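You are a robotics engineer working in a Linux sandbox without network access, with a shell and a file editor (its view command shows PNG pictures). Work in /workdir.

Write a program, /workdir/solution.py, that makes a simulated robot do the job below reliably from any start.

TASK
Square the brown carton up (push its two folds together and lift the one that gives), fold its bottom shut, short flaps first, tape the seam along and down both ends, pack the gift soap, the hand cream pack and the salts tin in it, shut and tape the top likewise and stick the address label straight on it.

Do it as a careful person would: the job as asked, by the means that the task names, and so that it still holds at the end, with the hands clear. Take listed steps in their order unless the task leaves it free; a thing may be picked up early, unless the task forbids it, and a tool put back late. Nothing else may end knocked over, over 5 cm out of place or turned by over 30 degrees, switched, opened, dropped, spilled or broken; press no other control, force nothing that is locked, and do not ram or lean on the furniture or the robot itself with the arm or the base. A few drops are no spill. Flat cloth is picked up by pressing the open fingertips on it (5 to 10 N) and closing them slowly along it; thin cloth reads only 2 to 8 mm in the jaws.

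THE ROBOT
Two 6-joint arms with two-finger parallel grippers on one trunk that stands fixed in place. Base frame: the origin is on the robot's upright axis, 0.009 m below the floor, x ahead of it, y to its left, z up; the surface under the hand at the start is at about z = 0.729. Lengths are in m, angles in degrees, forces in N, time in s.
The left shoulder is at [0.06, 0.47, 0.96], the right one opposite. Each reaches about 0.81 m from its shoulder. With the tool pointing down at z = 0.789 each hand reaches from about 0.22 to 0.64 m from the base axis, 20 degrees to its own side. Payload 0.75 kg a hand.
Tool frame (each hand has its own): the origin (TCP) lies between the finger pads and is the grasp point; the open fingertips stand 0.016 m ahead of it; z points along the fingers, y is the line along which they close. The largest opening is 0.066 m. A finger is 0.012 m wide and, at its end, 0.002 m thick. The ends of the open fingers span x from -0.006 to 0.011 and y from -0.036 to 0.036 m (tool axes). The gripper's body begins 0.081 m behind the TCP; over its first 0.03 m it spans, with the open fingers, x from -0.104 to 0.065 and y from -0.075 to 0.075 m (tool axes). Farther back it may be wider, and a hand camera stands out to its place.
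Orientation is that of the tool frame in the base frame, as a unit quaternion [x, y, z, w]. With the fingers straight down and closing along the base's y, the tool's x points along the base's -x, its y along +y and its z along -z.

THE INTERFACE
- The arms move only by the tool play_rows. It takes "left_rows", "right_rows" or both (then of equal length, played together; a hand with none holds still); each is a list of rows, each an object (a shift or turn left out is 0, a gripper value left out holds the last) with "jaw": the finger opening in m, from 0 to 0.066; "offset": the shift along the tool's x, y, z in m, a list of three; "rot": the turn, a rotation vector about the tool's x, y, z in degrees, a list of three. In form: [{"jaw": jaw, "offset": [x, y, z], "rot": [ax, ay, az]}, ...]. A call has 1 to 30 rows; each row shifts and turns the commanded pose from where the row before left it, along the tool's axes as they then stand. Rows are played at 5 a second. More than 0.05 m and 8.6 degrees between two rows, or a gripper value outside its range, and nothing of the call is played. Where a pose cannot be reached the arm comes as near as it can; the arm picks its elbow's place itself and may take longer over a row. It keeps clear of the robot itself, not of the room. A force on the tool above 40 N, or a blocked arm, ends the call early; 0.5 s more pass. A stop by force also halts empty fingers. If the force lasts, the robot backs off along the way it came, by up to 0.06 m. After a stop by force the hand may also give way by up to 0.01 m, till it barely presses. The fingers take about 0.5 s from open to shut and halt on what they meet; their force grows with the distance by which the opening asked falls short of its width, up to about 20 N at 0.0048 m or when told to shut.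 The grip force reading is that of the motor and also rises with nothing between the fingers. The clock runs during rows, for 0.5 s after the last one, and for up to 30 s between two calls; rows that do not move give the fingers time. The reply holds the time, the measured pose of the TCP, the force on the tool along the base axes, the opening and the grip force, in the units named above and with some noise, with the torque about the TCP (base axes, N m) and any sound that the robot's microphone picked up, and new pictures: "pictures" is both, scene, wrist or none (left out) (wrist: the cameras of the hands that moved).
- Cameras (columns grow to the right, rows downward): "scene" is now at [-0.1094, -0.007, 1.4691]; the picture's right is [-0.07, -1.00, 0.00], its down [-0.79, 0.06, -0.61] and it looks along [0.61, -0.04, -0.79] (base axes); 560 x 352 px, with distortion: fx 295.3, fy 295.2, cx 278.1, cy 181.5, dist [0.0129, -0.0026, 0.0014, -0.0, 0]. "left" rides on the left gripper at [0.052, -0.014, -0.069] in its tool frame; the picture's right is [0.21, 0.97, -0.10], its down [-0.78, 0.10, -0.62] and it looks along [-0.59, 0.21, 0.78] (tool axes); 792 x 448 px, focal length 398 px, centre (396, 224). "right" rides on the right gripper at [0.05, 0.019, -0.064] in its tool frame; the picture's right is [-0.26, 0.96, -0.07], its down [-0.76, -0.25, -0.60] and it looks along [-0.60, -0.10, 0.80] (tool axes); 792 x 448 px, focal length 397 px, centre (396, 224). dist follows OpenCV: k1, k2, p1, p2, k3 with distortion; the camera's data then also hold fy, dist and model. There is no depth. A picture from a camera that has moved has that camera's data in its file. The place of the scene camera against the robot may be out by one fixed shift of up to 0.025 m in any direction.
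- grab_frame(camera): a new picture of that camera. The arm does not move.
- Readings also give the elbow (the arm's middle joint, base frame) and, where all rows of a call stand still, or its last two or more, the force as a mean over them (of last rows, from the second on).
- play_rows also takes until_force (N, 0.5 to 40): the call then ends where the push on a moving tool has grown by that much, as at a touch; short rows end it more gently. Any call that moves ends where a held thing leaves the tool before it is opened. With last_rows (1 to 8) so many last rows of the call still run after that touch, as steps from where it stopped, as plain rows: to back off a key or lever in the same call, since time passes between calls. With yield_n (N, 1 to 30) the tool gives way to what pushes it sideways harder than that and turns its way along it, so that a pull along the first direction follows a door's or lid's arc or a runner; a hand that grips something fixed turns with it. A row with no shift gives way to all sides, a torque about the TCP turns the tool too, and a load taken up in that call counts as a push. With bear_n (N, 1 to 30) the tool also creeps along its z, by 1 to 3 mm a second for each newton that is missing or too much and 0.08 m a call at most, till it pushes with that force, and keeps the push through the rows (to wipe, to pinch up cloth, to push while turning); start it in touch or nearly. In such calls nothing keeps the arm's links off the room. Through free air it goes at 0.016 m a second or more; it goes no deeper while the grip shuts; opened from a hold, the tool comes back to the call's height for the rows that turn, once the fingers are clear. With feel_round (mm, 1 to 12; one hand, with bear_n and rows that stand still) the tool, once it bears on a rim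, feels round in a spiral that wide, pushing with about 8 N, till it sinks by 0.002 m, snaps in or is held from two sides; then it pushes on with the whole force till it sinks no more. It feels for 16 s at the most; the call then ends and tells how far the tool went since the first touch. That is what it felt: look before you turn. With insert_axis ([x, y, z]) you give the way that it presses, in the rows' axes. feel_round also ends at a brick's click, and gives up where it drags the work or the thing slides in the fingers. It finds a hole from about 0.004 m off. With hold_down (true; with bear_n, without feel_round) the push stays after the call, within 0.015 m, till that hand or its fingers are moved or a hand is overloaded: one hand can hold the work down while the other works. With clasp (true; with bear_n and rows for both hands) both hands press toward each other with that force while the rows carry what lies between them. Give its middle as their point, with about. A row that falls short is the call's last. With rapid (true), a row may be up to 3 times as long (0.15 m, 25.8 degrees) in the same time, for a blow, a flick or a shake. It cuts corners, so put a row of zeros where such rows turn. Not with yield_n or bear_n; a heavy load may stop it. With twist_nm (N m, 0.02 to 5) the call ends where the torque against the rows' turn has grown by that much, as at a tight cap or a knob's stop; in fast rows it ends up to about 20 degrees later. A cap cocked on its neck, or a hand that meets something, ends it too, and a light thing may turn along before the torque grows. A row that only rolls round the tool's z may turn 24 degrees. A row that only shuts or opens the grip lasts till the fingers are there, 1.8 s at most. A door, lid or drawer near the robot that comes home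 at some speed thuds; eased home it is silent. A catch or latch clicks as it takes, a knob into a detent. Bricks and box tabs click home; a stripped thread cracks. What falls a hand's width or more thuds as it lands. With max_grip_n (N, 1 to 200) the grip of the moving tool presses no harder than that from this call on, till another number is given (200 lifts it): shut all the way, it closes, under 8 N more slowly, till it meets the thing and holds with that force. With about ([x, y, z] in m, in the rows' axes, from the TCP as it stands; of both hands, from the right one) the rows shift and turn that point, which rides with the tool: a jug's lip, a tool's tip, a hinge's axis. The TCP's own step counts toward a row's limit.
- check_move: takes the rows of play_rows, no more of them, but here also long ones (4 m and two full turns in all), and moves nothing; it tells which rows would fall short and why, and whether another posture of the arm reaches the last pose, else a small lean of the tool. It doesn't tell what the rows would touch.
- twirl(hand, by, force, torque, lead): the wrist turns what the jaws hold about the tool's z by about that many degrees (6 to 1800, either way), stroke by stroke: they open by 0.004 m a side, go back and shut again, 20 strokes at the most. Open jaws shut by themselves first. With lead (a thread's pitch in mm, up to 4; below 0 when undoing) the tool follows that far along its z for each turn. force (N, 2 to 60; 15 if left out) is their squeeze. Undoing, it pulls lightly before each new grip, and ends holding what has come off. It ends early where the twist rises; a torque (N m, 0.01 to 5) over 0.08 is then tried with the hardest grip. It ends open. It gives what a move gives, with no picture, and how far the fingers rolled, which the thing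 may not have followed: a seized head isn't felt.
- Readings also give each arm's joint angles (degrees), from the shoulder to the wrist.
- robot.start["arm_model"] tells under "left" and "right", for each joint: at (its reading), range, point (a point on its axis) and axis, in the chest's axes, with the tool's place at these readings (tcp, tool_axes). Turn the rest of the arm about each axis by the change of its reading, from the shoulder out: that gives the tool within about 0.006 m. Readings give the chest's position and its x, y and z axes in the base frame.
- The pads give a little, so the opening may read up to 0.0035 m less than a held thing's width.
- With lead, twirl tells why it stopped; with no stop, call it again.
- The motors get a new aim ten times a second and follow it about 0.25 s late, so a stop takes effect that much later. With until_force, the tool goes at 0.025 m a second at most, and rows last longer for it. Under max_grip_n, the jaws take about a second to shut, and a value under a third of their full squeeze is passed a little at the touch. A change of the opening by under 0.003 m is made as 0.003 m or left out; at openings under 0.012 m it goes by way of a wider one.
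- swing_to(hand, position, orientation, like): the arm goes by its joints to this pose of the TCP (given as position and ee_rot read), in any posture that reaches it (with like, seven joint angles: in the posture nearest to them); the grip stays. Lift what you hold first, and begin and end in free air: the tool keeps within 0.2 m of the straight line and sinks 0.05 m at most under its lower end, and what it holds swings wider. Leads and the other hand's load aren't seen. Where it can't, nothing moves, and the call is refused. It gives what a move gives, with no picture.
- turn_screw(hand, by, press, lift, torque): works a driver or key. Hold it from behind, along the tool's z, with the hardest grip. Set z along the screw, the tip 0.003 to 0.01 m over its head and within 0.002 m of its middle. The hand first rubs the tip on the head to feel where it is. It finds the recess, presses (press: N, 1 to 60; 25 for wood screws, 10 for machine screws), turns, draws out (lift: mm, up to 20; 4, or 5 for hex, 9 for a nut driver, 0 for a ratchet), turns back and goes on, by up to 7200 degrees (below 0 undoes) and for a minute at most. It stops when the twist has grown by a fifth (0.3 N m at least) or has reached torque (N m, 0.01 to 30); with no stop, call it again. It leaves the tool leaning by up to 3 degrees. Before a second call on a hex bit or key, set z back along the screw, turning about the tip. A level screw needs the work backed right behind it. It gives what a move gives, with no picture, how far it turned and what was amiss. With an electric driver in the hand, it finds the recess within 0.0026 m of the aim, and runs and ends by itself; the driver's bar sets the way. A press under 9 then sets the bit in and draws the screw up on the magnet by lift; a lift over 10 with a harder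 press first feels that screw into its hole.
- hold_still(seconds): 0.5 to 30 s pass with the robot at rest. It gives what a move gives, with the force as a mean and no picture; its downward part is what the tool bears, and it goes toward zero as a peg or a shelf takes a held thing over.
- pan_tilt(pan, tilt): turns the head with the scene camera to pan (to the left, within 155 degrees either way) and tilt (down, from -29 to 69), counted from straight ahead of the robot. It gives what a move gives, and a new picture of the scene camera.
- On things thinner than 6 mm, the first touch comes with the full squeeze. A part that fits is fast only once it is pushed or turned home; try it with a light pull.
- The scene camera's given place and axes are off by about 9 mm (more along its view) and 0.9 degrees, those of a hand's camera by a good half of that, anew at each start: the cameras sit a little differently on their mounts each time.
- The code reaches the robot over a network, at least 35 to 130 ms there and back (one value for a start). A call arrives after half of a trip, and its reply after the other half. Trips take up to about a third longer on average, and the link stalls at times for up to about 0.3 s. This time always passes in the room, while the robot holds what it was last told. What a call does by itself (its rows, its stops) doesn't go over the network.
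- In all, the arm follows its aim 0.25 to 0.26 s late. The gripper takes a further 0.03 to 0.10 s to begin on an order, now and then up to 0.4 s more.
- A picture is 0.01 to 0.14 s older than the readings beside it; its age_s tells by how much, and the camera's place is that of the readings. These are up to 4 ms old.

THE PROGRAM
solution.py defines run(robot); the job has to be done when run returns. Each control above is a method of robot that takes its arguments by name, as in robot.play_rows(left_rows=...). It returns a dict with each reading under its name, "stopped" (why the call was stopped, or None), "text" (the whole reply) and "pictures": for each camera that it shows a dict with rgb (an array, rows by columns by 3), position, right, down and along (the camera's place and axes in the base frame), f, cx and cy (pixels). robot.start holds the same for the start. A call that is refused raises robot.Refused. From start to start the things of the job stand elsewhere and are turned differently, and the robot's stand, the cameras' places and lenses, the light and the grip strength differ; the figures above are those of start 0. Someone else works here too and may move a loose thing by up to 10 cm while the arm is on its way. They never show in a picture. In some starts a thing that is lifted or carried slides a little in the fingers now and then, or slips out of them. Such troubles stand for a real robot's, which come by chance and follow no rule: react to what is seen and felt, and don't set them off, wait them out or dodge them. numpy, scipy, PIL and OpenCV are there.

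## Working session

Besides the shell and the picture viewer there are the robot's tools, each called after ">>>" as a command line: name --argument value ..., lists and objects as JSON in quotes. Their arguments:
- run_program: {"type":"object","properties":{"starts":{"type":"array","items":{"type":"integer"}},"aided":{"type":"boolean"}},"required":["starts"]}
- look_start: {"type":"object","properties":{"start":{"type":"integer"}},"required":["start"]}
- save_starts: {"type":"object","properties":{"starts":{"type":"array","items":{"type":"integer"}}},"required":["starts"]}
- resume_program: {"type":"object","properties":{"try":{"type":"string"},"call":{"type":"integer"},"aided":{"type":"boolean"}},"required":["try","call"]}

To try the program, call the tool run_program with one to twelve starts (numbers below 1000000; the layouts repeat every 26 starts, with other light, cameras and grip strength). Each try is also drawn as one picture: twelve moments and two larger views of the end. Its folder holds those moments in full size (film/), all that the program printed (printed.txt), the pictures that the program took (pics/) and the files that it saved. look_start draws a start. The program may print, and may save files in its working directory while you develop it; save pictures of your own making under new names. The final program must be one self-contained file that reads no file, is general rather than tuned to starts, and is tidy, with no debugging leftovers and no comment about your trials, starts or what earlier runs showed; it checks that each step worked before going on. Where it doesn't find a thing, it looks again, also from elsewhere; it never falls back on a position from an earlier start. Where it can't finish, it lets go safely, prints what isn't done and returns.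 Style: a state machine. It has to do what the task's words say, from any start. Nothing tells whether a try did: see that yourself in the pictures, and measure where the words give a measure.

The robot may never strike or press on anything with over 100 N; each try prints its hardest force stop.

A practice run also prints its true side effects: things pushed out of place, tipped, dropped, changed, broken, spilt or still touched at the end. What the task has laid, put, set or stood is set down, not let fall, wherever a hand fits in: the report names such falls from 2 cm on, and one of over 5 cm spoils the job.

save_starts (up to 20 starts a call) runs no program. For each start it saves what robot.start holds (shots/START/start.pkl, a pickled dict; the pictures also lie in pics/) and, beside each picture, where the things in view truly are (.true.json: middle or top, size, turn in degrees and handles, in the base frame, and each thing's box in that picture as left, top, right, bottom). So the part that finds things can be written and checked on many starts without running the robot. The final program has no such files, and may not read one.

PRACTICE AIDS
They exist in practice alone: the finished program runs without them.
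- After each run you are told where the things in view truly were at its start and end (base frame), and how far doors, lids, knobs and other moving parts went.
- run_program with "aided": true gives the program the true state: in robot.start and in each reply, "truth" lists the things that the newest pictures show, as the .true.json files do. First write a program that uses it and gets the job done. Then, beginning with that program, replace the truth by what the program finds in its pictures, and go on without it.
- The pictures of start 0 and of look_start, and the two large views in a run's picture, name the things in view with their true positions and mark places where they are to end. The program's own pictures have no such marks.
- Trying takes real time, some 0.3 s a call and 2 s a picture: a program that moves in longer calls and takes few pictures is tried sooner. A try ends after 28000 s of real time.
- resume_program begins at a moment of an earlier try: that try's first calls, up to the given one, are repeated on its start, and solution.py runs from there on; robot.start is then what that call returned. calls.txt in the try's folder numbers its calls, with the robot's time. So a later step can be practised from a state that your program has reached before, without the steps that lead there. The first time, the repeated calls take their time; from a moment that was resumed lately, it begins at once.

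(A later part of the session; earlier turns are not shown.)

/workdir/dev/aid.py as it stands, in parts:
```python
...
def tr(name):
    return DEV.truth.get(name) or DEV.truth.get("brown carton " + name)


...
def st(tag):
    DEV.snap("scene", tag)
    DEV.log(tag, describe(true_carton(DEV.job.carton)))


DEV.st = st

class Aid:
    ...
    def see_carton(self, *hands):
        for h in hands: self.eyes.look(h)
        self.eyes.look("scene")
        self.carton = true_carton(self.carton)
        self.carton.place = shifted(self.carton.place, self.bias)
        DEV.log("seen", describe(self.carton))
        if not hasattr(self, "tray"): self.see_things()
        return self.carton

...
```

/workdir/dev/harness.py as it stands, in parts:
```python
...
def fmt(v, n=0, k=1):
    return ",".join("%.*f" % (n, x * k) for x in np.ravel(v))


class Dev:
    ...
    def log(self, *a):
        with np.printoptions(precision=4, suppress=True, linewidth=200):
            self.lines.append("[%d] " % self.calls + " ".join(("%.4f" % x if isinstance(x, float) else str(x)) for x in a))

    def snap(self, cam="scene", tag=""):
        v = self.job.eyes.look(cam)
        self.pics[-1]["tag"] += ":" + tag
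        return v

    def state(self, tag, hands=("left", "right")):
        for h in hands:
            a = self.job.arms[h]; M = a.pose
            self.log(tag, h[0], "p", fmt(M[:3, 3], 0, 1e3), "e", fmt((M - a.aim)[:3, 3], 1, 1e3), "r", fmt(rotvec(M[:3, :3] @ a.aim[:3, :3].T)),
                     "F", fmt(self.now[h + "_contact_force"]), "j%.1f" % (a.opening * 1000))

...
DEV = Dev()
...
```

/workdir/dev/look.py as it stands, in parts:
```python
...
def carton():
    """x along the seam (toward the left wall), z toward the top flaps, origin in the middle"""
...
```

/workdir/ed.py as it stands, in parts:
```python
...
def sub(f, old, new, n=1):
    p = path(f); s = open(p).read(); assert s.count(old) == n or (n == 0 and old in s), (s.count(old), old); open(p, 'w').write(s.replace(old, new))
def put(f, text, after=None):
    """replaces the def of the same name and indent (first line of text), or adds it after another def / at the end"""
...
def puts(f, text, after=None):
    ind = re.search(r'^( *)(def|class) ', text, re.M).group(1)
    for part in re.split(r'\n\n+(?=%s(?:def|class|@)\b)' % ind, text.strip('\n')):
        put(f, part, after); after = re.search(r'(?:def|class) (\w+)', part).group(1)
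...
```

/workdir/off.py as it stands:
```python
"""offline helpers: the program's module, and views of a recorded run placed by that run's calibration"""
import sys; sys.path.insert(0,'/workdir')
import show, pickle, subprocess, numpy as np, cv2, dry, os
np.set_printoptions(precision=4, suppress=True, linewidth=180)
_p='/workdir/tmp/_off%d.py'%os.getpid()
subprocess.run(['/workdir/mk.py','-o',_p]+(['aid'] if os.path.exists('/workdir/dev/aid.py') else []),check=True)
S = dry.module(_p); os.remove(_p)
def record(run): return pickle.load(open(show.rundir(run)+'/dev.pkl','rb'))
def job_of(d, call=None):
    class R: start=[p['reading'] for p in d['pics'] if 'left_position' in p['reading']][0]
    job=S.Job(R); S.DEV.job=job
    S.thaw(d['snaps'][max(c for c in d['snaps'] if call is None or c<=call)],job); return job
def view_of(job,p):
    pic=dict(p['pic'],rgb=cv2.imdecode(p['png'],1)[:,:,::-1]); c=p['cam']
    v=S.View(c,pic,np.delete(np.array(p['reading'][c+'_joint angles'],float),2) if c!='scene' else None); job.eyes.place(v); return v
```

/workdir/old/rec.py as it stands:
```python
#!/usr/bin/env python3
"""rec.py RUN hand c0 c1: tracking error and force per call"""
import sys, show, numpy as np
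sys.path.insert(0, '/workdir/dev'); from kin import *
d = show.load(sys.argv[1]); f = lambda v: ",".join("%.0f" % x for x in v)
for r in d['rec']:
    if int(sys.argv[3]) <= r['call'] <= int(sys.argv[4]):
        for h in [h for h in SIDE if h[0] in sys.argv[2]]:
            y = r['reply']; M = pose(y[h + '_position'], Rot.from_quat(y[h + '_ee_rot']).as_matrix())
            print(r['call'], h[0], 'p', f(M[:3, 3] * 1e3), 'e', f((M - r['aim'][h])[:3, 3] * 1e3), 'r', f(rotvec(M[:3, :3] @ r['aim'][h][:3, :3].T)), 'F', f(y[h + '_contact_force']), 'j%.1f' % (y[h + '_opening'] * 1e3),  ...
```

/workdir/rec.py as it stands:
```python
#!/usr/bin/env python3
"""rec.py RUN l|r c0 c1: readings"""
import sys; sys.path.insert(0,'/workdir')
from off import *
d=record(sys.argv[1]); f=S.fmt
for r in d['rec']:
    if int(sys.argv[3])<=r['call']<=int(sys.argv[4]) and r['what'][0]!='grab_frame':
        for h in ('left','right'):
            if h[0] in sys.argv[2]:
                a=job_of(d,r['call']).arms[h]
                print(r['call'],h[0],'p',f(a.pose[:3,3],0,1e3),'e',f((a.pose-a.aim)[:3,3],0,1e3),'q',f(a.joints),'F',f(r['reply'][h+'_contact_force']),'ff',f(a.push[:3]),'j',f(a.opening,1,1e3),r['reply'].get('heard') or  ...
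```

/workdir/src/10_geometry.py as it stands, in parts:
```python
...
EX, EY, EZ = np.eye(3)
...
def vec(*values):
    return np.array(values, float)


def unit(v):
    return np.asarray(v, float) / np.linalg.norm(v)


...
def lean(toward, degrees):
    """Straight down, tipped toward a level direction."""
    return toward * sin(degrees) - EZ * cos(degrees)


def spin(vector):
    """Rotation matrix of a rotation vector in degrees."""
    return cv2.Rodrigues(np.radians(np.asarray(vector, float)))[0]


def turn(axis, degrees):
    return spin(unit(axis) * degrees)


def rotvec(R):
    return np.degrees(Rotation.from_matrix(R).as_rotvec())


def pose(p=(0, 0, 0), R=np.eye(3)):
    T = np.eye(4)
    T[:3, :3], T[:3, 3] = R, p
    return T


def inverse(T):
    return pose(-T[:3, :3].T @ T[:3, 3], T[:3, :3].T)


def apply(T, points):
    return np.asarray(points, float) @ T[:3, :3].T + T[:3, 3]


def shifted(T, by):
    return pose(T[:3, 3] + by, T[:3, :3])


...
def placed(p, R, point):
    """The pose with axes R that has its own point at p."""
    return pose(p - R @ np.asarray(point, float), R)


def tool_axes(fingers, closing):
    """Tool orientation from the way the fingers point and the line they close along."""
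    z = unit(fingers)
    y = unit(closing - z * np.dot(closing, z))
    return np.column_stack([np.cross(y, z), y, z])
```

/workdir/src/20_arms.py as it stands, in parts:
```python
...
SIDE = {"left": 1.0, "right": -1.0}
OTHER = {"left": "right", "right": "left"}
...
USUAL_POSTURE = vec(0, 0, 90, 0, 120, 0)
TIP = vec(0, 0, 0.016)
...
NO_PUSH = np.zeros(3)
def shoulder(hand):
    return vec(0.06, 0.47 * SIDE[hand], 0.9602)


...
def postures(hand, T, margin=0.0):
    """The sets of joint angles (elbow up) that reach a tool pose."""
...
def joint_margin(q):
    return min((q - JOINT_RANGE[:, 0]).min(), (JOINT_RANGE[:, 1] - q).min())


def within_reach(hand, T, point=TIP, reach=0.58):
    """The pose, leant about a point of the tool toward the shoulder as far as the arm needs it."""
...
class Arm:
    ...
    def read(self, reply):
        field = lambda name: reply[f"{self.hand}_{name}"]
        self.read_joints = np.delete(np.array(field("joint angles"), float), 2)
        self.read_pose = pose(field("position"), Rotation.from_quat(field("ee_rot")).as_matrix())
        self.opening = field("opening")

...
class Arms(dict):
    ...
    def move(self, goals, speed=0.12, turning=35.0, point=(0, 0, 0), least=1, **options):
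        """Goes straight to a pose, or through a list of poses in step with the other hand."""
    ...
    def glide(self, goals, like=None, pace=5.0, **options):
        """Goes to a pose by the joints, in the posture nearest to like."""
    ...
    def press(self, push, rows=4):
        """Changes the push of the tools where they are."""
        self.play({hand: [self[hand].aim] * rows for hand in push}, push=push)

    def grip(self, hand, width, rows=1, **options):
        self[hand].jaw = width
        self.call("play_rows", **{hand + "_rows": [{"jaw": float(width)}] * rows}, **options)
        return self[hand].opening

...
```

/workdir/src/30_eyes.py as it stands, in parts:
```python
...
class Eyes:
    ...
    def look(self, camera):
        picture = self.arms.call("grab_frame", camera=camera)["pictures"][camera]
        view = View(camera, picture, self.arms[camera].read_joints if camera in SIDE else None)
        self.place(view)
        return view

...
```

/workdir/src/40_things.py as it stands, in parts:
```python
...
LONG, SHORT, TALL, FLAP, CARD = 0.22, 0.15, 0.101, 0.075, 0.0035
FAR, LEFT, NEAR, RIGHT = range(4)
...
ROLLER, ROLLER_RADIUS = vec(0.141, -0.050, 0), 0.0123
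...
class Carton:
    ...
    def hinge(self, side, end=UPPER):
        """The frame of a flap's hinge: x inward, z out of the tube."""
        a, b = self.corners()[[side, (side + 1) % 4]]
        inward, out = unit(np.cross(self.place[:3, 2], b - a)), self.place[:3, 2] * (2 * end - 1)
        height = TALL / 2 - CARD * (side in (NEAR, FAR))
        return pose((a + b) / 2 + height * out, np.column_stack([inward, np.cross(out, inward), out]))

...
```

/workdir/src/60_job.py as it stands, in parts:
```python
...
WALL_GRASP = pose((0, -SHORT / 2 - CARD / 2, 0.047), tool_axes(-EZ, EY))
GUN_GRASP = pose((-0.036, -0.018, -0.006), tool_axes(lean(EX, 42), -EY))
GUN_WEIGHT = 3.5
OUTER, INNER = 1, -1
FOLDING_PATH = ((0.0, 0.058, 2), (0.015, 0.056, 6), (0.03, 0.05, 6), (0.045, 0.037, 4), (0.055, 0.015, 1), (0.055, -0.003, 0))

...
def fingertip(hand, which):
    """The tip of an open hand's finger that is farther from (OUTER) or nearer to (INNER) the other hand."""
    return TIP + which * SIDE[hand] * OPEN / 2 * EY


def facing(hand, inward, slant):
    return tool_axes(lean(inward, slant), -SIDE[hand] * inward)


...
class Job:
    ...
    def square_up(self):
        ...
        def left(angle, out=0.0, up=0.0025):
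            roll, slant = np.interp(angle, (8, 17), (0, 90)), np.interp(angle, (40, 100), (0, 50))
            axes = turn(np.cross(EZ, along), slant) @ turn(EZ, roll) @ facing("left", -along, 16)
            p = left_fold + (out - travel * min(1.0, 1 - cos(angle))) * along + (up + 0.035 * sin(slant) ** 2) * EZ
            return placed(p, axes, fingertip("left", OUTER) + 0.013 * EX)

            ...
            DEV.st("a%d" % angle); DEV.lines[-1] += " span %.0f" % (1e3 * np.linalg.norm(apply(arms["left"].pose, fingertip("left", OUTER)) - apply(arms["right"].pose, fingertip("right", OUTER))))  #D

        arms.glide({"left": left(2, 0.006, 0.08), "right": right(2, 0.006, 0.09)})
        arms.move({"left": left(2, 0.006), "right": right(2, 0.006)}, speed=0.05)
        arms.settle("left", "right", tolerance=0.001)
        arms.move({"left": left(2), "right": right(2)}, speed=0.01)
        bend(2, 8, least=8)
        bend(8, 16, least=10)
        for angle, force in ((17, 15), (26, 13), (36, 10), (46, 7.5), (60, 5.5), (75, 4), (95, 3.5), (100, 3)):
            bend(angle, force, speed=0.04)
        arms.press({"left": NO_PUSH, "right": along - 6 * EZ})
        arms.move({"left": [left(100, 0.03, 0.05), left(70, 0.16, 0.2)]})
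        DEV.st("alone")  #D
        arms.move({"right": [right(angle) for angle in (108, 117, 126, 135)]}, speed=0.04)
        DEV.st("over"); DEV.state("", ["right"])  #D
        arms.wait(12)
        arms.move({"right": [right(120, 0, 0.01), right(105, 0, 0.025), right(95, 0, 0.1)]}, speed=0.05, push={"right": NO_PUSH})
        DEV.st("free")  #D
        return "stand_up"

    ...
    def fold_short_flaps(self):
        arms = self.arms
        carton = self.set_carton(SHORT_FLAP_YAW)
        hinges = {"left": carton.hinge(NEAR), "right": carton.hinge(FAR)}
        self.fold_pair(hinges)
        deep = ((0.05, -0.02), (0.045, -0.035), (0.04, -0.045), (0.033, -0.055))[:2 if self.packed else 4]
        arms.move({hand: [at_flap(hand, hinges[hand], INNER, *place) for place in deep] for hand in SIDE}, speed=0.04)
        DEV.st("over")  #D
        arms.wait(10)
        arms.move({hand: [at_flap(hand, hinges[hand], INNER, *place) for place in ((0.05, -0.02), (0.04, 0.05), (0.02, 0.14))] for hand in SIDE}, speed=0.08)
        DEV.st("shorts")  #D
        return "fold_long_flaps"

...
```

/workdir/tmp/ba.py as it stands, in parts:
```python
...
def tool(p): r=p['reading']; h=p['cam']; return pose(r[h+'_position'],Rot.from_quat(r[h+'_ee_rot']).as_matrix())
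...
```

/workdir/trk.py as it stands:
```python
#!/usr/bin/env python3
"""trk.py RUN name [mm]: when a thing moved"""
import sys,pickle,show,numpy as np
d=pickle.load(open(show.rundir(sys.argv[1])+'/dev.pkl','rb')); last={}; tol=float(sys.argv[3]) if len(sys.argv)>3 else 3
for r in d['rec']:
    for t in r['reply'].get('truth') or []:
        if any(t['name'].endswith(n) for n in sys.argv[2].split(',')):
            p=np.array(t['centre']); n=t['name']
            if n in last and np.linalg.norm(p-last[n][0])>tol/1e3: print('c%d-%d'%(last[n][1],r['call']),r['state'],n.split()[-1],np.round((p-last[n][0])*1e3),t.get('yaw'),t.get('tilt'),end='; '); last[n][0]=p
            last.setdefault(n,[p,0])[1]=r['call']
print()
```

>>> resume_program --try "runs/052_start22" --call 77 --aided true

```text
start 22: the program ran to its end; ended at 225 s after 68 calls; force stops 1, the hardest at 40 N; side effects: parcel left is still touched; parcel right bottom is still touched; picture: runs/055_start22/film.png
truly, at the start (base frame, m): brown carton middle [0.456, 0.044, 0.714], turned -83.0 degrees; gift soap middle [0.354, 0.282, 0.734], turned -12.0 degrees; brown carton inside top [0.412, 0.039, 0.791], turned -83.0 degrees; hand cream pack middle [0.42, 0.352, 0.734], turned 159.0 degrees; salts tin middle [0.426, 0.411, 0.741], turned -12.0 degrees; address label middle [0.484, -0.452, 0.796], turned -85.0 degrees; brown carton back bottom flap middle [0.387, -0.116, 0.723], turned to 0.0 degrees (shut 90.0, open 0.0); brown carton front bottom flap middle [0.368, 0.033, 0.714], turned to 0.0 degrees (shut 90.0, open 0.0); brown carton left bottom flap middle [0.367, 0.068, 0.721], turned to 0.0 degrees (shut 90.0, open 0.0); carton leaflet middle [0.68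, 0.347, 0.845], turned -87.0 degrees; order tray middle [0.41, 0.34, 0.718], turned -27.0 degrees; brown carton back wall middle [0.476, -0.104, 0.723], turned to 178.0 degrees (shut 90.0, open 0.0); brown carton left wall middle [0.452, 0.079, 0.721], turned to 2.0 degrees (shut 90.0, open 0.0); brown carton back top flap middle [0.564, -0.093, 0.723], turned to 0.0 degrees (shut 90.0, open 0.0); brown carton front top flap middle [0.544, 0.056, 0.714], turned to 0.0 degrees (shut 90.0, open 0.0); red tape gun middle [0.465, -0.308, 0.749], turned 5.0 degrees
truly, at the end (base frame, m): brown carton middle [0.463, 0.008, 0.839], turned 120.0 degrees; gift soap middle [0.353, 0.285, 0.734], turned -12.0 degrees; brown carton inside top [0.397, -0.03, 0.884], turned 120.0 degrees; hand cream pack middle [0.42, 0.355, 0.734], turned 159.0 degrees; salts tin middle [0.426, 0.413, 0.741], turned -13.0 degrees; address label middle [0.484, -0.452, 0.796], turned -85.0 degrees; brown carton right bottom flap middle [0.351, 0.048, 0.915], turned to 39.0 degrees (shut 90.0, open 0.0); brown carton left bottom flap middle [0.451, -0.125, 0.924], turned to -0.0 degrees (shut 90.0, open 0.0); brown carton left wall middle [0.451, -0.125, 0.839], turned to 87.7 degrees (shut 90.0, open 0.0); brown carton right wall middle [0.339, 0.069, 0.839], turned to 87.7 degrees (shut 90.0, open 0.0); brown carton back bottom flap middle [0.326, -0.064, 0.928], turned to -1.5 degrees (shut 90.0, open 0.0); brown carton front bottom flap middle [0.463, 0.008, 0.928], turned to 0.2 degrees (shut 90.0, open 0.0); brown carton back wall middle [0.327, -0.064, 0.839], turned to 92.3 degrees (shut 90.0, open 0.0); brown carton left top flap middle [0.451, -0.125, 0.754], turned to -0.0 degrees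 (shut 90.0, open 0.0); brown carton right top flap middle [0.339, 0.069, 0.754], turned to 0.0 degrees (shut 90.0, open 0.0); brown carton front top flap middle [0.463, 0.008, 0.75], turned to 1.0 degrees (shut 90.0, open 0.0)
truly, parts that move: brown carton back bottom flap turns from 90 (shut) to 0 (open) degrees: 0 at the start, -1.8 to 0.4 on the way, -1.5 at the end; brown carton front bottom flap turns from 90 (shut) to 0 (open) degrees: 0 at the start, 0 to 0.2 on the way, 0.2 at the end; brown carton left bottom flap turns from 90 (shut) to 0 (open) degrees: 0 at the start, 0 to 0 on the way, -0 at the end; brown carton back wall turns from 90 (shut) to 0 (open) degrees: 178 at the start, 45 to 178 on the way, 92.3 at the end; brown carton left wall turns from 90 (shut) to 0 (open) degrees: 2 at the start, 2 to 135 on the way, 87.7 at the end; brown carton back top flap turns from 90 (shut) to 0 (open) degrees: 0 at the start, 0 to 0.2 on the way, 0.2 at the end; brown carton front top flap turns from 90 (shut) to 0 (open) degrees: 0 at the start, 0 to 1 on the way, 1 at the end; brown carton left top flap turns from 90 (shut) to 0 (open) degrees: 0 at the start, 0 to 0 on the way, -0 at the end
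ERR
```

```bash
cd /workdir && ./lg l 130; ./trk.py l gun,tin,soap,pack,tray
```

```text
77 == square_up t=105
81 seen 471,-17,723 y97 t0 a2
86 settle l p 463,146,744 e -0.4,-0.0,0.3 r -0,-0,-0 F -9,6,4 j66.0
86 settle r p 489,-179,749 e -1.3,0.1,-0.1 r -0,0,-0 F -12,-5,4 j65.6
89 a2 472,-18,719 y97 t0 a2 span 369
91 a8 472,-19,724 y97 t0 a6 span 368
93 a17 471,-19,737 y98 t0 a16 span 376
95 a26 471,-22,748 y98 t0 a26 span 370
97 a36 472,-28,760 y98 t0 a36 span 363
99 a46 473,-36,771 y98 t0 a46 span 351
101 a60 474,-47,782 y98 t0 a61 span 331
103 a75 473,-64,794 y99 t2 a80 span 298
105 a95 473,-71,797 y100 t4 a102 span 255
107 a100 472,-66,798 y101 t5 a108 span 246
110 alone 472,-70,789 y101 t0 a103
112 over 467,-33,769 y101 t0 a135
112  r p 471,-52,848 e -1.6,0.9,-2.1 r -0,0,0 F -1,-2,11 j65.6
115 free 475,-97,791 y101 t0 a92
115 == stand_up t=164
119 seen 475,-97,795 y101 t0 a92
123 pinch 479,-95,792 y101 t1 a91
123  r p 429,-103,873 e 0.2,0.2,0.9 r 0,0,-0 F -4,-7,7 j2.4
129 stands 391,-22,839 y-60 t0 a94
129 == fold_short_flaps t=196
134 seen 391,-22,844 y-60 t0 a94
137 ready 390,-21,839 y-60 t0 a94
144 folded 387,-16,839 y-60 t0 a93 FLNR -0,0,85,-2
145 STOPPED stopped in row 14 (left hand): the force on the tool passed its limit at 40 N (the readings are from after the stop)
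145 TROUBLE fold_short_flaps:801 fold_pair:791 move:308 play:293 Trouble('stopped in row 14 (left hand): the force on the tool p
c108-109 square_up soap [-1.  3.  0.] -12.0 0; c108-109 square_up pack [0. 3. 0.] 159.0 0; c81-114 square_up tray [0. 3. 0.] -27.0 0; 
```

```bash
cd /workdir && ./rec.py l l 135 145; ./show.py l -t fold_short_flaps -s 0.66 -c 3 --crop 130,60,430,240; ls runs/055_start22/film
```

```text
135 l p 337,72,1032 e 0,0,2 q 53,7,91,7,54,76 F -6,10,-2 ff 0,0,0 j 66.0  
136 l p 339,67,982 e 0,-1,4 q 53,10,97,8,46,75 F 1,-1,6 ff 0,0,0 j 66.0  
138 l p 344,54,981 e -1,0,3 q 54,13,94,7,47,76 F -8,12,-3 ff 1,-2,0 j 66.0  
139 l p 350,38,981 e -2,-2,5 q 54,15,90,7,47,76 F -10,14,-2 ff 3,-5,0 j 66.0  
140 l p 357,25,976 e -1,-2,6 q 54,18,86,7,47,76 F -9,15,-2 ff 3,-5,0 j 66.0  
141 l p 365,12,963 e 1,-1,6 q 55,22,84,7,46,77 F -9,14,1 ff 2,-4,0 j 66.0  
142 l p 371,3,945 e 2,-2,10 q 55,25,83,7,44,76 F -8,11,4 ff 0,-1,0 j 66.0  
143 l p 372,2,927 e 2,-3,10 q 55,26,84,7,41,76 F 2,-3,7 ff 0,-0,0 j 65.6  
145 l p 350,49,925 e 6,-8,39 q 53,16,102,11,31,72 F 0,0,2 ff 0,-0,0 j 66.0  
00_104s.png
01_110s.png
02_124s.png
03_130s.png
04_134s.png
05_137s.png
06_144s.png
07_160s.png
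08_181s.png
09_193s.png
10_213s.png
11_225s.png
```

View /workdir/tmp/a.png

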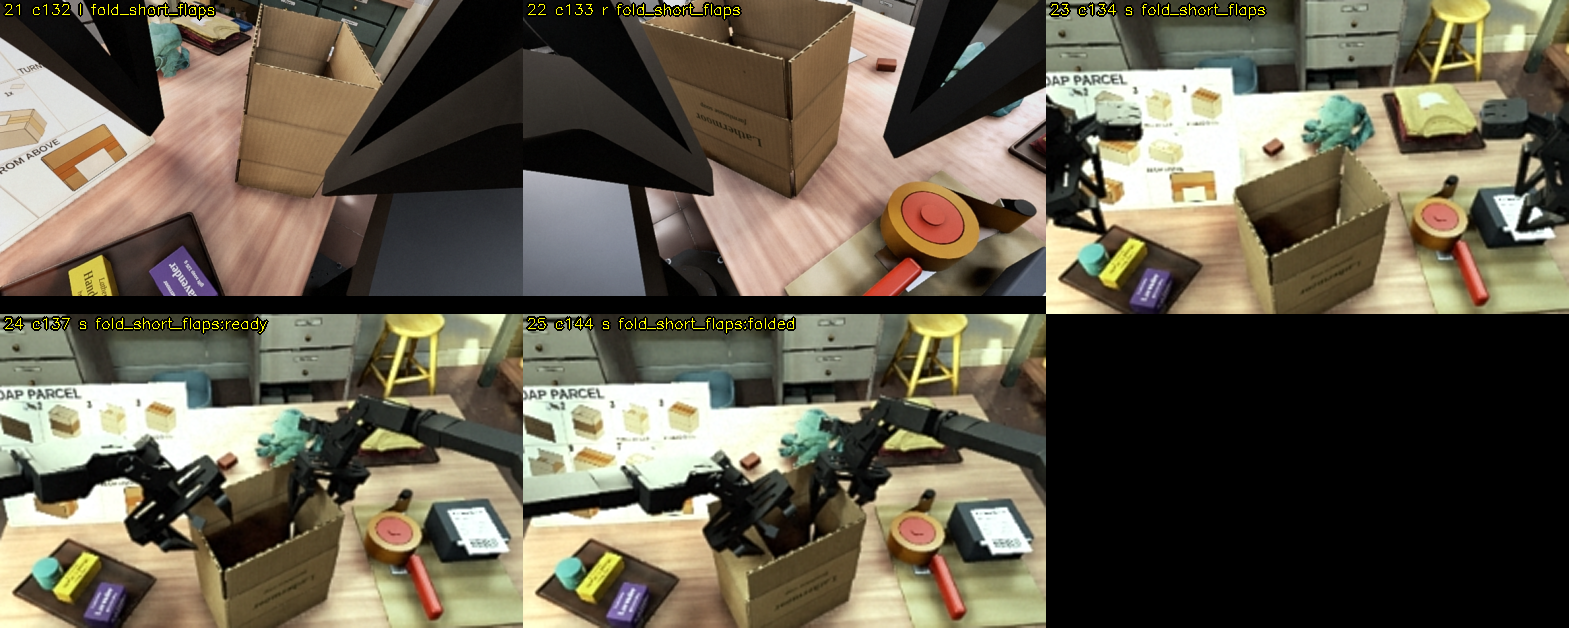

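```bash
cd /workdir && ./py - <<'E'
from ed import *
sub(60,'np.interp(angle, (40, 100), (0, 50))','np.interp(angle, (40, 90), (0, 43))')
sub(60,'(60, 5.5), (75, 4), (95, 3.5), (100, 3))','(60, 5), (75, 3), (95, 2), (100, 1.5))')
sub(60,'[left(100, 0.03, 0.05), left(70, 0.16, 0.2)]','[left(100, 0.02, 0.06), left(70, 0.16, 0.2)]')
sub(60,'FOLDING_PATH = ((0.0, 0.058, 2), (0.015, 0.056, 6), (0.03, 0.05, 6), (0.045, 0.037, 4), (0.055, 0.015, 1), (0.055, -0.003, 0))',
 'FOLDING_PATH = ((-0.002, 0.058, 2), (0.014, 0.056, 5), (0.028, 0.05, 5.5), (0.04, 0.038, 5), (0.046, 0.02, 4), (0.054, 0.002, 4))')
put(60,'''
def at_flap(hand, hinge, inward, up, along=0.0, slant=28.0):
    """The inner fingertip at a place in the frame of a flap's hinge, with the hand leaning away from the carton."""
    T = hinge @ placed(vec(inward, along, up), facing(hand, EX, slant), fingertip(hand, INNER))
    return within_reach(hand, T, fingertip(hand, INNER))
''')
puts(60,'''
    def fold(self, hand, hinge, along):
        """Pushes a flap over while the other hand backs the carton up."""
        other, inward = OTHER[hand], hinge[:3, 0]
        for r, up, force in FOLDING_PATH:
            ahead, down = force * unit((up, r))
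            self.arms.move({hand: at_flap(hand, hinge, r, up, along), other: self.arms[other].aim}, speed=0.03,
                           push={hand: ahead * inward - down * EZ, other: self.arms[other].push[2] * EZ - ahead * inward})
        DEV.st("folded"); DEV.state("")  #D

    def fold_pair(self, hinges, along=0.0):
        """Folds two opposite flaps in; each hand ends with one fingertip on its flap and one beside the wall."""
        arms = self.arms
        left, right = (lambda *place, hand=hand: at_flap(hand, hinges[hand], *place, along) for hand in SIDE)
        arms.glide({"left": left(-0.025, 0.1), "right": right(-0.025, 0.1)})
        arms.move({"left": left(-0.015, 0.058), "right": [right(-0.02, 0.05), right(-0.014, -0.012), right(-0.006, -0.012)]}, speed=0.06)
        DEV.st("ready")  #D
        self.fold("left", hinges["left"], along)
        arms.move({"right": [right(-0.02, -0.005), right(-0.015, 0.058)]}, speed=0.08)
        self.fold("right", hinges["right"], along)
''')
sub(60,'at_flap(hand, hinges[hand], INNER, *place)','at_flap(hand, hinges[hand], *place)',2)
sub(60,'(0.02, 0.14))] for hand in SIDE}, speed=0.08)','(0.02, 0.14))] for hand in SIDE}, speed=0.08, push=dict.fromkeys(SIDE, NO_PUSH))')
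E
./mk.py -r 55 fold_short_flaps -s hold_shut --dry aid
```

```text
resume runs/055_start22 129
ERR
dry:
193
calls
fold_short_flaps fold_long_flaps
[193] TROUBLE fold_long_flaps:810 set_carton:771 Trouble('the carton does not stay where it is put')
```

>>> resume_program --try "runs/055_start22" --call 129 --aided true

```text
start 22: the program ran to its end; ended at 305 s after 62 calls; force stops 0; side effects: parcel back is still touched; parcel back bottom is still touched; parcel front bottom is still touched; picture: runs/056_start22/film.png
truly, at the start (base frame, m): brown carton middle [0.456, 0.044, 0.714], turned -83.0 degrees; gift soap middle [0.354, 0.282, 0.734], turned -12.0 degrees; brown carton inside top [0.412, 0.039, 0.791], turned -83.0 degrees; hand cream pack middle [0.42, 0.352, 0.734], turned 159.0 degrees; salts tin middle [0.426, 0.411, 0.741], turned -12.0 degrees; address label middle [0.484, -0.452, 0.796], turned -85.0 degrees; brown carton back bottom flap middle [0.387, -0.116, 0.723], turned to 0.0 degrees (shut 90.0, open 0.0); brown carton front bottom flap middle [0.368, 0.033, 0.714], turned to 0.0 degrees (shut 90.0, open 0.0); brown carton left bottom flap middle [0.367, 0.068, 0.721], turned to 0.0 degrees (shut 90.0, open 0.0); carton leaflet middle [0.68, 0.347, 0.845], turned -87.0 degrees; order tray middle [0.41, 0.34, 0.718], turned -27.0 degrees; brown carton back wall middle [0.476, -0.104, 0.723], turned to 178.0 degrees (shut 90.0, open 0.0); brown carton left wall middle [0.452, 0.079, 0.721], turned to 2.0 degrees (shut 90.0, open 0.0); brown carton back top flap middle [0.564, -0.093, 0.723], turned to 0.0 degrees (shut 90.0, open 0.0); brown carton front top flap middle [0.544, 0.056, 0.714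], turned to 0.0 degrees (shut 90.0, open 0.0); red tape gun middle [0.465, -0.308, 0.749], turned 5.0 degrees
truly, at the end (base frame, m): brown carton middle [0.428, 0.052, 0.839], turned 156.0 degrees; gift soap middle [0.353, 0.285, 0.734], turned -12.0 degrees; brown carton inside top [0.397, -0.017, 0.884], turned 156.0 degrees; hand cream pack middle [0.42, 0.355, 0.734], turned 159.0 degrees; salts tin middle [0.426, 0.413, 0.741], turned -13.0 degrees; address label middle [0.484, -0.452, 0.796], turned -85.0 degrees; brown carton back bottom flap middle [0.376, -0.051, 0.894], turned to 83.0 degrees (shut 90.0, open 0.0); brown carton front bottom flap middle [0.413, 0.018, 0.891], turned to 87.3 degrees (shut 90.0, open 0.0); brown carton back wall middle [0.36, -0.085, 0.839], turned to 92.3 degrees (shut 90.0, open 0.0); brown carton right bottom flap middle [0.326, 0.013, 0.885], turned to 90.5 degrees (shut 90.0, open 0.0); brown carton left bottom flap middle [0.462, -0.046, 0.886], turned to 89.6 degrees (shut 90.0, open 0.0); brown carton right wall middle [0.292, 0.03, 0.839], turned to 87.8 degrees (shut 90.0, open 0.0); brown carton front top flap middle [0.428, 0.052, 0.75], turned to 1.3 degrees (shut 90.0, open 0.0); brown carton back top flap middle [0.36, -0.084, 0.75], turned to 1.2 degrees (shut 90.0, open 0.0); brown carton right top flap middle [0.292, 0.03, 0.754], turned to 0.0 degrees (shut 90.0, open 0.0); red tape gun middle [0.465, -0.309, 0.749], turned 4.0 degrees
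truly, parts that move: brown carton back bottom flap turns from 90 (shut) to 0 (open) degrees: 0 at the start, -2.2 to 83 on the way, 83 at the end; brown carton front bottom flap turns from 90 (shut) to 0 (open) degrees: 0 at the start, -0.2 to 87.3 on the way, 87.3 at the end; brown carton left bottom flap turns from 90 (shut) to 0 (open) degrees: 0 at the start, 0 to 143.4 on the way, 89.6 at the end; brown carton back wall turns from 90 (shut) to 0 (open) degrees: 178 at the start, 45 to 178 on the way, 92.3 at the end; brown carton left wall turns from 90 (shut) to 0 (open) degrees: 2 at the start, 2 to 135 on the way, 87.8 at the end; brown carton back top flap turns from 90 (shut) to 0 (open) degrees: 0 at the start, -1 to 2.5 on the way, 1.2 at the end; brown carton front top flap turns from 90 (shut) to 0 (open) degrees: 0 at the start, 0 to 1.8 on the way, 1.3 at the end; brown carton left top flap turns from 90 (shut) to 0 (open) degrees: 0 at the start, 0 to 0 on the way, -0 at the end
```

```bash
cd /workdir && ./lg l 160; ./trk.py l gun,tin,soap,pack,tray
```

```text
129 == fold_short_flaps t=196
134 seen 391,-22,844 y-60 t0 a94
137 ready 390,-21,839 y-60 t0 a94
144 folded 389,-21,839 y-60 t0 a93 FLNR -0,0,83,-2
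144  l p 345,59,897 e 1.2,1.0,5.5 r -0,-0,0 F -7,10,8 j66.0
144  r p 464,-154,878 e 0.3,1.4,1.1 r 0,0,-1 F -4,-4,3 j65.6
152 folded 393,-22,839 y-60 t0 a93 FLNR 81,-0,84,-2
152  l p 346,57,895 e 2.8,-0.9,3.4 r -1,-0,0 F -2,2,5 j66.0
152  r p 442,-102,898 e 4.1,-0.5,7.0 r 1,-1,-0 F 4,1,13 j66.0
154 over 391,-22,839 y-60 t0 a92 FLNR 143,-0,149,-2
157 shorts 388,-22,839 y-62 t0 a92 FLNR 87,-0,91,-2
157 == fold_long_flaps t=247
161 seen 388,-22,844 y-62 t0 a92 FLNR 87,-0,91,-2
169 set 392,-16,839 y-23 t0 a93 FLNR 87,-0,90,-1
173 seen 392,-16,844 y-23 t0 a93 FLNR 87,-0,90,-1
176 ready 392,-16,839 y-23 t0 a93 FLNR 87,-0,90,-1
183 folded 395,-16,839 y-24 t0 a92 FLNR 90,83,90,-1
183  l p 401,46,900 e 2.3,2.1,5.5 r -1,-0,0 F -2,3,10 j66.0
183  r p 361,-129,880 e 1.0,2.0,-0.3 r -0,0,-0 F -5,-7,0 j65.6
191 folded 394,-16,839 y-24 t0 a92 FLNR 90,87,90,83
191  l p 401,45,896 e 1.6,1.2,1.0 r -0,-1,0 F -2,2,6 j66.0
191  r p 386,-75,900 e 2.2,0.8,5.1 r 0,-0,-0 F -5,-7,9 j66.0
191 == hold_shut t=305
```

```bash
cd /workdir; grep -n -A14 "def true_gun" -r dev old | cut -d- -f3- | head -24; grep -n -A22 "^def experiment" runs/044_start19/solution.py | tail -12 | cut -c1-220
```

```text
dev/look.py:73:def true_gun(A):
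    g = DEV.fresh.get("red tape gun")
    if not g:
        return None
    G = A.measured("right") @ inverse(GRASP)
    a = unit(G[:3, :3] @ vec(-0.094, -0.018, 0)); b = unit(np.array(g["handles"][0]) - g["centre"])
    return pose(g["centre"], Rot.from_rotvec(np.cross(a, b)).as_matrix() @ G[:3, :3])


def roller(A, tag=""):
    G = true_gun(A); N = A.measured("right") @ inverse(GRASP)
    f = lambda v, n=0: ",".join("%.*f" % (n, x) for x in v)
    DEV.log(tag, "aim", f(apply(A.aim["right"] @ inverse(GRASP), ROLLER) * 1000), "read", f(apply(N, ROLLER) * 1000), *(["true", f(apply(G, ROLLER) * 1000), "rot", f(rotvec(G[:3, :3] @ N[:3, :3].T))] if G is not None else []), "F", f(A.force("right")), "j%.1f" % (A.opening("right") * 1000))
    return None if G is None else apply(G, ROLLER)


old/dev/look.py:73:def true_gun(A):
    g = DEV.fresh.get("red tape gun")
    if not g:
        return None
    G = A.measured("right") @ inverse(GRASP)
    a = unit(G[:3, :3] @ vec(-0.094, -0.018, 0)); b = unit(np.array(g["handles"][0]) - g["centre"])
    return pose(g["centre"], Rot.from_rotvec(np.cross(a, b)).as_matrix() @ G[:3, :3])

490-    st("begin")
491-    go(0.122, -0.024, 57, 0, -1)
492-    for f in (3, 5, 7, 9):
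493-        go(0.118, -0.024, 57, -f, -1)
494-    for h in (-0.035, -0.045, -0.055, -0.065):
495-        go(0.118, h, 57, -8, -1)
496-    st("down")
497-    for th in (47, 40, 33, 26):
498-        go(0.118, -0.065, th, -6, -1, 0.04)
499-    go(0.15, -0.06, 30, 0, 0)
500-    A.move({"right": [at(0.15, -0.02, 40)]}, speed=0.06)
501-    A.move({"right": [shifted(at(0.14, 0.03, 40), -0.14 * u)]}, speed=0.06); st("b")
```

```bash
cd /workdir && ./py - <<'E'
from ed import *
sub(60,'tool_axes(lean(EX, 42), -EY))','tool_axes(lean(EX, 40), -EY))')
s=open('src/60_job.py').read().rstrip('\n')+'''

    def hold_shut(self):
        """The left hand takes both long flaps over, so that the right one is free for the tape gun."""
        arms, top = self.arms, self.carton.top()
        hinges = {"left": self.carton.hinge(LEFT), "right": self.carton.hinge(RIGHT)}
        across = lambda y, z: top @ placed(vec(-0.07, y, z), tool_axes(lean(-EY, 48), EX), TIP)
        arms.move({"left": [at_flap("left", hinges["left"], *place, -0.02) for place in ((0.04, 0.04), (0.0, 0.09))]}, speed=0.08, push={"left": NO_PUSH})
        arms.move({"left": across(0.07, 0.09)}, jaws={"left": 0.02})
        DEV.st("left off")  #D
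        arms.move({"left": [across(*place) for place in ((0.04, 0.06), (0.02, 0.03), (0.01, 0.012), (-0.015, 0.012), (-0.018, 0.004))]}, speed=0.04)
        arms.press({"left": -10 * EZ})
        DEV.st("left on"); DEV.state("")  #D
        arms.move({"right": [at_flap("right", hinges["right"], *place, -0.02) for place in ((0.04, 0.04), (-0.03, 0.1))]}, speed=0.08, push={"right": NO_PUSH})
        DEV.st("right off")  #D
        return "take_gun"

    # ------------------------------------------------------------ taping

    def gun_load(self, tool, force=NO_PUSH):
        """The push that carries the gun and presses its roller on with a force."""
        lever = lambda point: apply(tool @ self.gun_in_hand, point) - tool[:3, 3]
        return np.r_[GUN_WEIGHT * EZ + force, np.cross(lever((0.01, 0, 0)), GUN_WEIGHT * EZ) + np.cross(lever(ROLLER), force)]

    def take_gun(self):
        arms = self.arms
        grasp = self.gun @ GUN_GRASP
        arms.glide({"right": shifted(grasp, 0.15 * EZ)})
        self.see_gun()
        grasp = self.gun @ GUN_GRASP
        arms.move({"right": [shifted(grasp, 0.06 * EZ), grasp]}, speed=0.07)
        DEV.state("", ["right"])  #D
        arms.grip("right", 0.0, rows=3)
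        DEV.gun("shut")  #D
        self.gun_in_hand = inverse(GUN_GRASP)
        arms.move({"right": shifted(grasp, 0.03 * EZ)}, speed=0.03, push={"right": self.gun_load(grasp)})
        arms.move({"right": shifted(grasp, 0.15 * EZ)}, speed=0.08)
        DEV.gun("up")  #D
        return "tape"

    def tape(self):
        arms, top = self.arms, self.carton.top()
        wall = LONG / 2 + CARD + ROLLER_RADIUS

        def at(x, z, tilt, y=0.0):
            nose = lean(EX, tilt)
            return top @ placed(vec(x, y, z), np.column_stack([nose, np.cross(-EY, nose), -EY]), ROLLER) @ inverse(self.gun_in_hand)

        def roll(x, z, tilt, back, down, speed=0.03):
            T = at(x, z, tilt)
            arms.move({"right": T}, speed=speed, least=4, point=apply(self.gun_in_hand, ROLLER),
                      push={"right": self.gun_load(T, top[:3, :3] @ vec(-back, 0, -down))})
            DEV.gun("%.0f,%.0f,%d f%d,%d" % (x * 1e3, z * 1e3, tilt, back, down))  #D

        arms.glide({"right": at(0.0, 0.06, 15, -0.2)}, push={"right": self.gun_load(at(0, 0, 15))})
        self.see_held_gun()
        arms.move({"right": [at(wall + 0.02, 0.03, 8, -0.1), at(wall + 0.02, -0.03, 8)]}, speed=0.08)
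        roll(wall + 0.01, -0.05, 8, 0, 0)
        roll(wall, -0.05, 8, 6, 0, speed=0.005)
        roll(wall, -0.005, 8, 6, -1)
        roll(wall - 0.004, 0.008, 8, 5, 0)
        roll(wall - 0.012, ROLLER_RADIUS, 8, 3, 3)
        roll(0.105, ROLLER_RADIUS, 8, 2, 7)
        roll(0.03, ROLLER_RADIUS, 5, 1, 7)
        held = arms["left"].aim
        arms.move({"left": shifted(held, 0.04 * EZ)}, speed=0.05, push={"left": NO_PUSH})
        arms.move({"left": shifted(held, top[:3, :3] @ vec(0.04, 0.075, 0.04))}, speed=0.08)
        arms.move({"left": shifted(held, top[:3, :3] @ vec(0.04, 0.075, 0))}, speed=0.04, push={"left": -14 * EZ})
        DEV.st("aside")  #D
        roll(-0.07, ROLLER_RADIUS, 57, 1, 7, speed=0.05)
        roll(-0.11, ROLLER_RADIUS, 57, 0, 7)
        roll(0.004 - wall, 0.008, 57, -3, 4)
        roll(-wall, -0.012, 57, -3, 2)
        roll(-wall, -0.02, 57, -7, 1)
        roll(-wall, -0.06, 57, -7, 1)
        roll(-wall, -0.06, 45, -6, 1)
        roll(-wall - 0.025, -0.06, 35, 0, 0)
        arms.move({"right": [at(-wall - 0.025, -0.02, 40), at(-wall - 0.015, 0.03, 40, -0.14)]}, speed=0.06)
        DEV.st("taped")  #D
        return "return_gun"
'''
open('src/60_job.py','w').write(s)
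put('dev/aid.py','''
def true_gun(job):
    g = DEV.fresh.get("red tape gun")
    if not g: return None
    G = job.arms["right"].pose @ inverse(GUN_GRASP)
    a = unit(G[:3, :3] @ vec(-0.094, -0.018, 0)); b = unit(np.array(g["handles"][0]) - g["centre"])
    return pose(g["centre"] + job.bias, spin(np.degrees(np.cross(a, b))) @ G[:3, :3])
''','st')
put('dev/aid.py','''
def gun(tag):
    job = DEV.job; DEV.snap("right", tag); G = true_gun(job); a = job.arms["right"]; D = GUN_GRASP @ inverse(a.pose) @ G
    DEV.log(tag, "roller", fmt(apply(inverse(job.carton.top()) @ G, ROLLER), 0, 1e3), "slip", fmt(apply(D, GUN_GRASP[:3, 3]) - GUN_GRASP[:3, 3], 0, 1e3), fmt(rotvec(D[:3, :3])), "j%.1f" % (a.opening * 1e3), job.arms.heard[-4:]); job.arms.heard = ""
''','true_gun')
sub('dev/aid.py','DEV.st = st','DEV.st = st; DEV.gun = gun')
puts('dev/aid.py','''
    def see_gun(self):
        self.eyes.look("right"); t = tr("red tape gun"); self.gun = pose(t["centre"] + self.bias, turn(EZ, t["yaw"]))

    def see_held_gun(self):
        self.eyes.look("right"); self.gun_in_hand = inverse(self.arms["right"].pose) @ true_gun(self)
''','see_things')
E
./mk.py -r 56 hold_shut -s return_gun --dry aid
```

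```text
resume runs/056_start22 191
ERR
dry:
210
calls
hold_shut take_gun tape
[210] TROUBLE tape:869 move:308 play:280 plan:232 posture:216 Trouble('the right arm cannot reach [ 0.472 -0.114  1.224]')
```

>>> resume_program --try "runs/056_start22" --call 191 --aided true

```text
start 22: the program ran to its end; ended at 390 s after 56 calls; force stops 0; side effects: parcel gun is still touched; parcel back bottom is still touched; parcel front bottom is still touched; picture: runs/057_start22/film.png
truly, at the start (base frame, m): brown carton middle [0.456, 0.044, 0.714], turned -83.0 degrees; gift soap middle [0.354, 0.282, 0.734], turned -12.0 degrees; brown carton inside top [0.412, 0.039, 0.791], turned -83.0 degrees; hand cream pack middle [0.42, 0.352, 0.734], turned 159.0 degrees; salts tin middle [0.426, 0.411, 0.741], turned -12.0 degrees; address label middle [0.484, -0.452, 0.796], turned -85.0 degrees; brown carton back bottom flap middle [0.387, -0.116, 0.723], turned to 0.0 degrees (shut 90.0, open 0.0); brown carton front bottom flap middle [0.368, 0.033, 0.714], turned to 0.0 degrees (shut 90.0, open 0.0); brown carton left bottom flap middle [0.367, 0.068, 0.721], turned to 0.0 degrees (shut 90.0, open 0.0); carton leaflet middle [0.68, 0.347, 0.845], turned -87.0 degrees; order tray middle [0.41, 0.34, 0.718], turned -27.0 degrees; brown carton back wall middle [0.476, -0.104, 0.723], turned to 178.0 degrees (shut 90.0, open 0.0); brown carton left wall middle [0.452, 0.079, 0.721], turned to 2.0 degrees (shut 90.0, open 0.0); brown carton back top flap middle [0.564, -0.093, 0.723], turned to 0.0 degrees (shut 90.0, open 0.0); brown carton front top flap middle [0.544, 0.056, 0.714], turned to 0.0 degrees (shut 90.0, open 0.0); red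 tape gun middle [0.465, -0.308, 0.749], turned 5.0 degrees
truly, at the end (base frame, m): brown carton middle [0.345, 0.179, 0.839], turned 165.0 degrees; gift soap middle [0.353, 0.285, 0.734], turned -12.0 degrees; brown carton inside top [0.325, 0.105, 0.883], turned 165.0 degrees; hand cream pack middle [0.42, 0.355, 0.734], turned 159.0 degrees; salts tin middle [0.426, 0.413, 0.741], turned -13.0 degrees; address label middle [0.484, -0.452, 0.796], turned -85.0 degrees; brown carton left bottom flap middle [0.394, 0.088, 0.885], turned to 90.1 degrees (shut 90.0, open 0.0); red tape gun middle [0.158, -0.075, 1.062], turned -42.0 degrees; brown carton back bottom flap middle [0.31, 0.069, 0.889], turned to 90.3 degrees (shut 90.0, open 0.0); brown carton left wall middle [0.431, 0.077, 0.839], turned to 88.0 degrees (shut 90.0, open 0.0); brown carton front bottom flap middle [0.336, 0.144, 0.9], turned to 73.8 degrees (shut 90.0, open 0.0); brown carton back wall middle [0.301, 0.032, 0.839], turned to 92.0 degrees (shut 90.0, open 0.0); brown carton right bottom flap middle [0.251, 0.123, 0.885], turned to 90.4 degrees (shut 90.0, open 0.0); brown carton left top flap middle [0.431, 0.077, 0.754], turned to 0.0 degrees (shut 90.0, open 0.0); brown carton back top flap middle [0.301, 0.032, 0.75], turned to 0.6 degrees (shut 90.0, open 0.0); brown carton front top flap middle [0.344, 0.175, 0.75], turned to 6.1 degrees (shut 90.0, open 0.0)
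truly, parts that move: brown carton back bottom flap turns from 90 (shut) to 0 (open) degrees: 0 at the start, -2.2 to 90.3 on the way, 90.3 at the end; brown carton front bottom flap turns from 90 (shut) to 0 (open) degrees: 0 at the start, -0.2 to 87.3 on the way, 73.8 at the end; brown carton left bottom flap turns from 90 (shut) to 0 (open) degrees: 0 at the start, 0 to 143.4 on the way, 90.1 at the end; brown carton back wall turns from 90 (shut) to 0 (open) degrees: 178 at the start, 91.9 to 178 on the way, 92 at the end; brown carton left wall turns from 90 (shut) to 0 (open) degrees: 2 at the start, 2 to 88.1 on the way, 88 at the end; brown carton back top flap turns from 90 (shut) to 0 (open) degrees: 0 at the start, -1 to 2.5 on the way, 0.6 at the end; brown carton front top flap turns from 90 (shut) to 0 (open) degrees: 0 at the start, 0 to 7.2 on the way, 6.1 at the end; brown carton right bottom flap turns from 90 (shut) to 0 (open) degrees: -0 at the start, -0 to 149.5 on the way, 90.4 at the end
```

```bash
cd /workdir && ./lg l 160
```

```text
191 == hold_shut t=305
194 left off 394,-16,839 y-24 t0 a92 FLNR 89,50,90,84
197 left on 395,-16,839 y-25 t0 a92 FLNR 90,82,90,90
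197  l p 326,6,911 e 1.0,0.1,0.9 r -0,-1,-0 F -5,3,12 j20.4
197  r p 385,-74,894 e 0.8,1.8,-0.9 r 0,-0,-0 F 0,-2,3 j65.6
199 right off 395,-16,839 y-25 t0 a92 FLNR 90,82,90,90
199 == take_gun t=320
203  r p 431,-330,747 e 0.3,-0.3,-0.1 r -0,-0,-0 F -6,-3,7 j65.6
205 shut roller 331,-219,-142 slip -1,-0,1 -0,0,1 j21.6 
208 up roller 329,-216,4 slip -0,-1,1 -0,0,0 j21.6 
208 == tape t=337
213 136,-50,8 f0,0 roller 136,1,-52 slip 1,-1,1 -0,1,-1 j21.6 
215 126,-50,8 f6,0 roller 129,1,-57 slip 1,-1,1 -0,1,2 j22.0 
216 heard rip, rip
217 126,-5,8 f6,-1 roller 125,4,-14 slip 1,-1,1 -0,1,3 j22.4  rip
219 122,8,8 f5,0 roller 125,2,-2 slip 1,-1,0 -0,1,3 j22.4 
221 114,12,8 f3,3 roller 123,2,2 slip 2,-1,1 -0,1,3 j22.4 
223 105,12,8 f2,7 roller 124,-6,-9 slip 1,-1,1 -0,2,2 j22.4 
225 30,12,5 f1,7 roller 118,-16,-5 slip 2,0,1 -0,1,9 j24.8 
229 aside 323,107,839 y-15 t0 a92 FLNR 90,74,90,90
230 heard snap
231 -70,12,57 f1,7 roller -56,-5,4 slip 4,2,3 -0,2,1 j22.0 snap
233 -110,12,57 f0,7 roller -91,-12,6 slip 4,2,3 0,-1,2 j22.0 
235 -122,8,57 f-3,4 roller -96,-12,5 slip 4,2,3 0,-1,1 j22.0 
237 -126,-12,57 f-3,2 roller -98,-12,5 slip 4,2,3 1,-3,-0 j22.0 
239 -126,-20,57 f-7,1 roller -97,-10,6 slip 3,2,2 1,-4,0 j22.0 
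241 -126,-60,57 f-7,1 roller -94,-9,7 slip 1,1,3 1,-6,7 j23.6 
243 -126,-60,45 f-6,1 roller -91,-8,7 slip 1,1,2 1,-7,8 j24.0 
245 -151,-60,35 f0,0 roller -89,-4,7 slip 1,2,2 1,-7,10 j24.8 
247 taped 323,105,839 y-15 t0 a92 FLNR 90,74,90,90
247 == return_gun t=390
```

```bash
cd /workdir && cat > tmp/k9.py <<'E'
from tmp.k7 import *
def at(top,x,z,tilt,y=0.0):
    nose=lean(EX,tilt); return top@placed(vec(x,y,z),np.column_stack([nose,np.cross(-EY,nose),-EY]),ROLLER)@GUN_GRASP
P=[(.146,.03,8,-.1),(.146,-.03,8),(.126,.03,8),(.1,.03,8),(.03,.012,5),(-.07,.012,57),(-.13,.02,57),(-.126,-.065,57),(-.15,-.06,35)]
for h in (0.735+0.179,0.712+0.108):
 for x,y,yaw in ((.39,-.02,-22),(.39,-.04,-22),(.37,-.04,-22),(.39,-.04,-30),(.39,-.04,-15)):
  top=pose((x,y,h),turn(EZ,yaw)); o=[]
  for p in P:
    T=at(top,*p); w=np.linalg.norm(T[:3,3]-.2*T[:3,2]-shoulder('right')); q=postures('right',T)
    q=min(q,key=lambda q:np.abs(q-USUAL_POSTURE).sum()) if q else None
    o.append('%.0f/%s'%(w*1e3,'%.0f'%min(joint_margin(q),abs(q[4])) if q is not None else '-'))
  print('%.2f'%h,x,y,yaw,*o)
E
./py tmp/k9.py; ./show.py l 4 5 6 8 10 11 -s 0.66 -c 3; ./rec.py l r 209 224
```

```text
0.91 0.39 -0.02 -22 495/52 532/44 551/48 539/50 509/43 458/52 486/48 462/41 455/44
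0.91 0.39 -0.04 -22 489/53 522/44 541/50 529/49 498/43 439/54 468/51 443/45 437/43
0.91 0.37 -0.04 -22 474/51 507/42 527/50 516/47 486/41 440/55 471/51 446/44 437/46
0.91 0.39 -0.04 -30 460/46 498/37 521/46 512/44 488/38 484/47 519/41 495/36 480/48
0.91 0.39 -0.04 -15 516/57 544/42 560/45 546/49 508/48 401/47 423/55 396/52 400/36
0.82 0.39 -0.02 -22 446/39 498/32 507/37 495/34 466/28 434/44 462/40 455/31 431/40
0.82 0.39 -0.04 -22 439/40 488/32 497/37 484/34 453/28 414/47 443/43 435/33 411/39
0.82 0.37 -0.04 -22 423/39 471/30 482/35 469/32 440/26 416/46 446/43 438/33 412/42
0.82 0.39 -0.04 -30 407/32 462/24 475/30 465/28 442/22 462/39 496/34 489/26 457/40
0.82 0.39 -0.04 -15 469/48 511/39 518/44 502/41 465/34 374/48 395/51 387/39 372/33
209 r p 302,-186,1131 e 1,2,-4 q 47,-27,116,9,40,-31 F 0,2,-11 ff 0,0,4 j 21.6  
211 r p 535,-72,1048 e 1,-1,2 q 34,24,71,30,41,-51 F -15,-10,-7 ff 0,0,4 j 21.6  
212 r p 528,-66,1025 e 3,1,-0 q 35,24,76,32,36,-54 F 15,10,-2 ff 0,0,4 j 21.6  
214 r p 517,-62,1020 e 1,1,-6 q 36,24,78,32,35,-53 F 25,11,-4 ff -6,2,4 j 22.0  
216 r p 514,-59,1063 e -2,4,-8 q 36,23,71,28,43,-46 F 8,-0,-13 ff -6,2,4 j 22.4 rip, rip 
218 r p 511,-59,1075 e -0,2,-8 q 37,22,70,26,44,-45 F 7,0,-12 ff -5,2,4 j 22.4  
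220 r p 508,-58,1080 e 4,0,-8 q 37,22,70,25,44,-44 F 18,10,-2 ff -3,1,0 j 22.4  
222 r p 505,-61,1068 e 9,-7,-20 q 37,21,72,23,43,-44 F 22,12,0 ff -2,1,-4 j 22.4  
224 r p 468,-53,1070 e 32,-25,-17 q 42,16,79,18,39,-40 F 25,10,-2 ff -1,0,-4 j 24.8  
```

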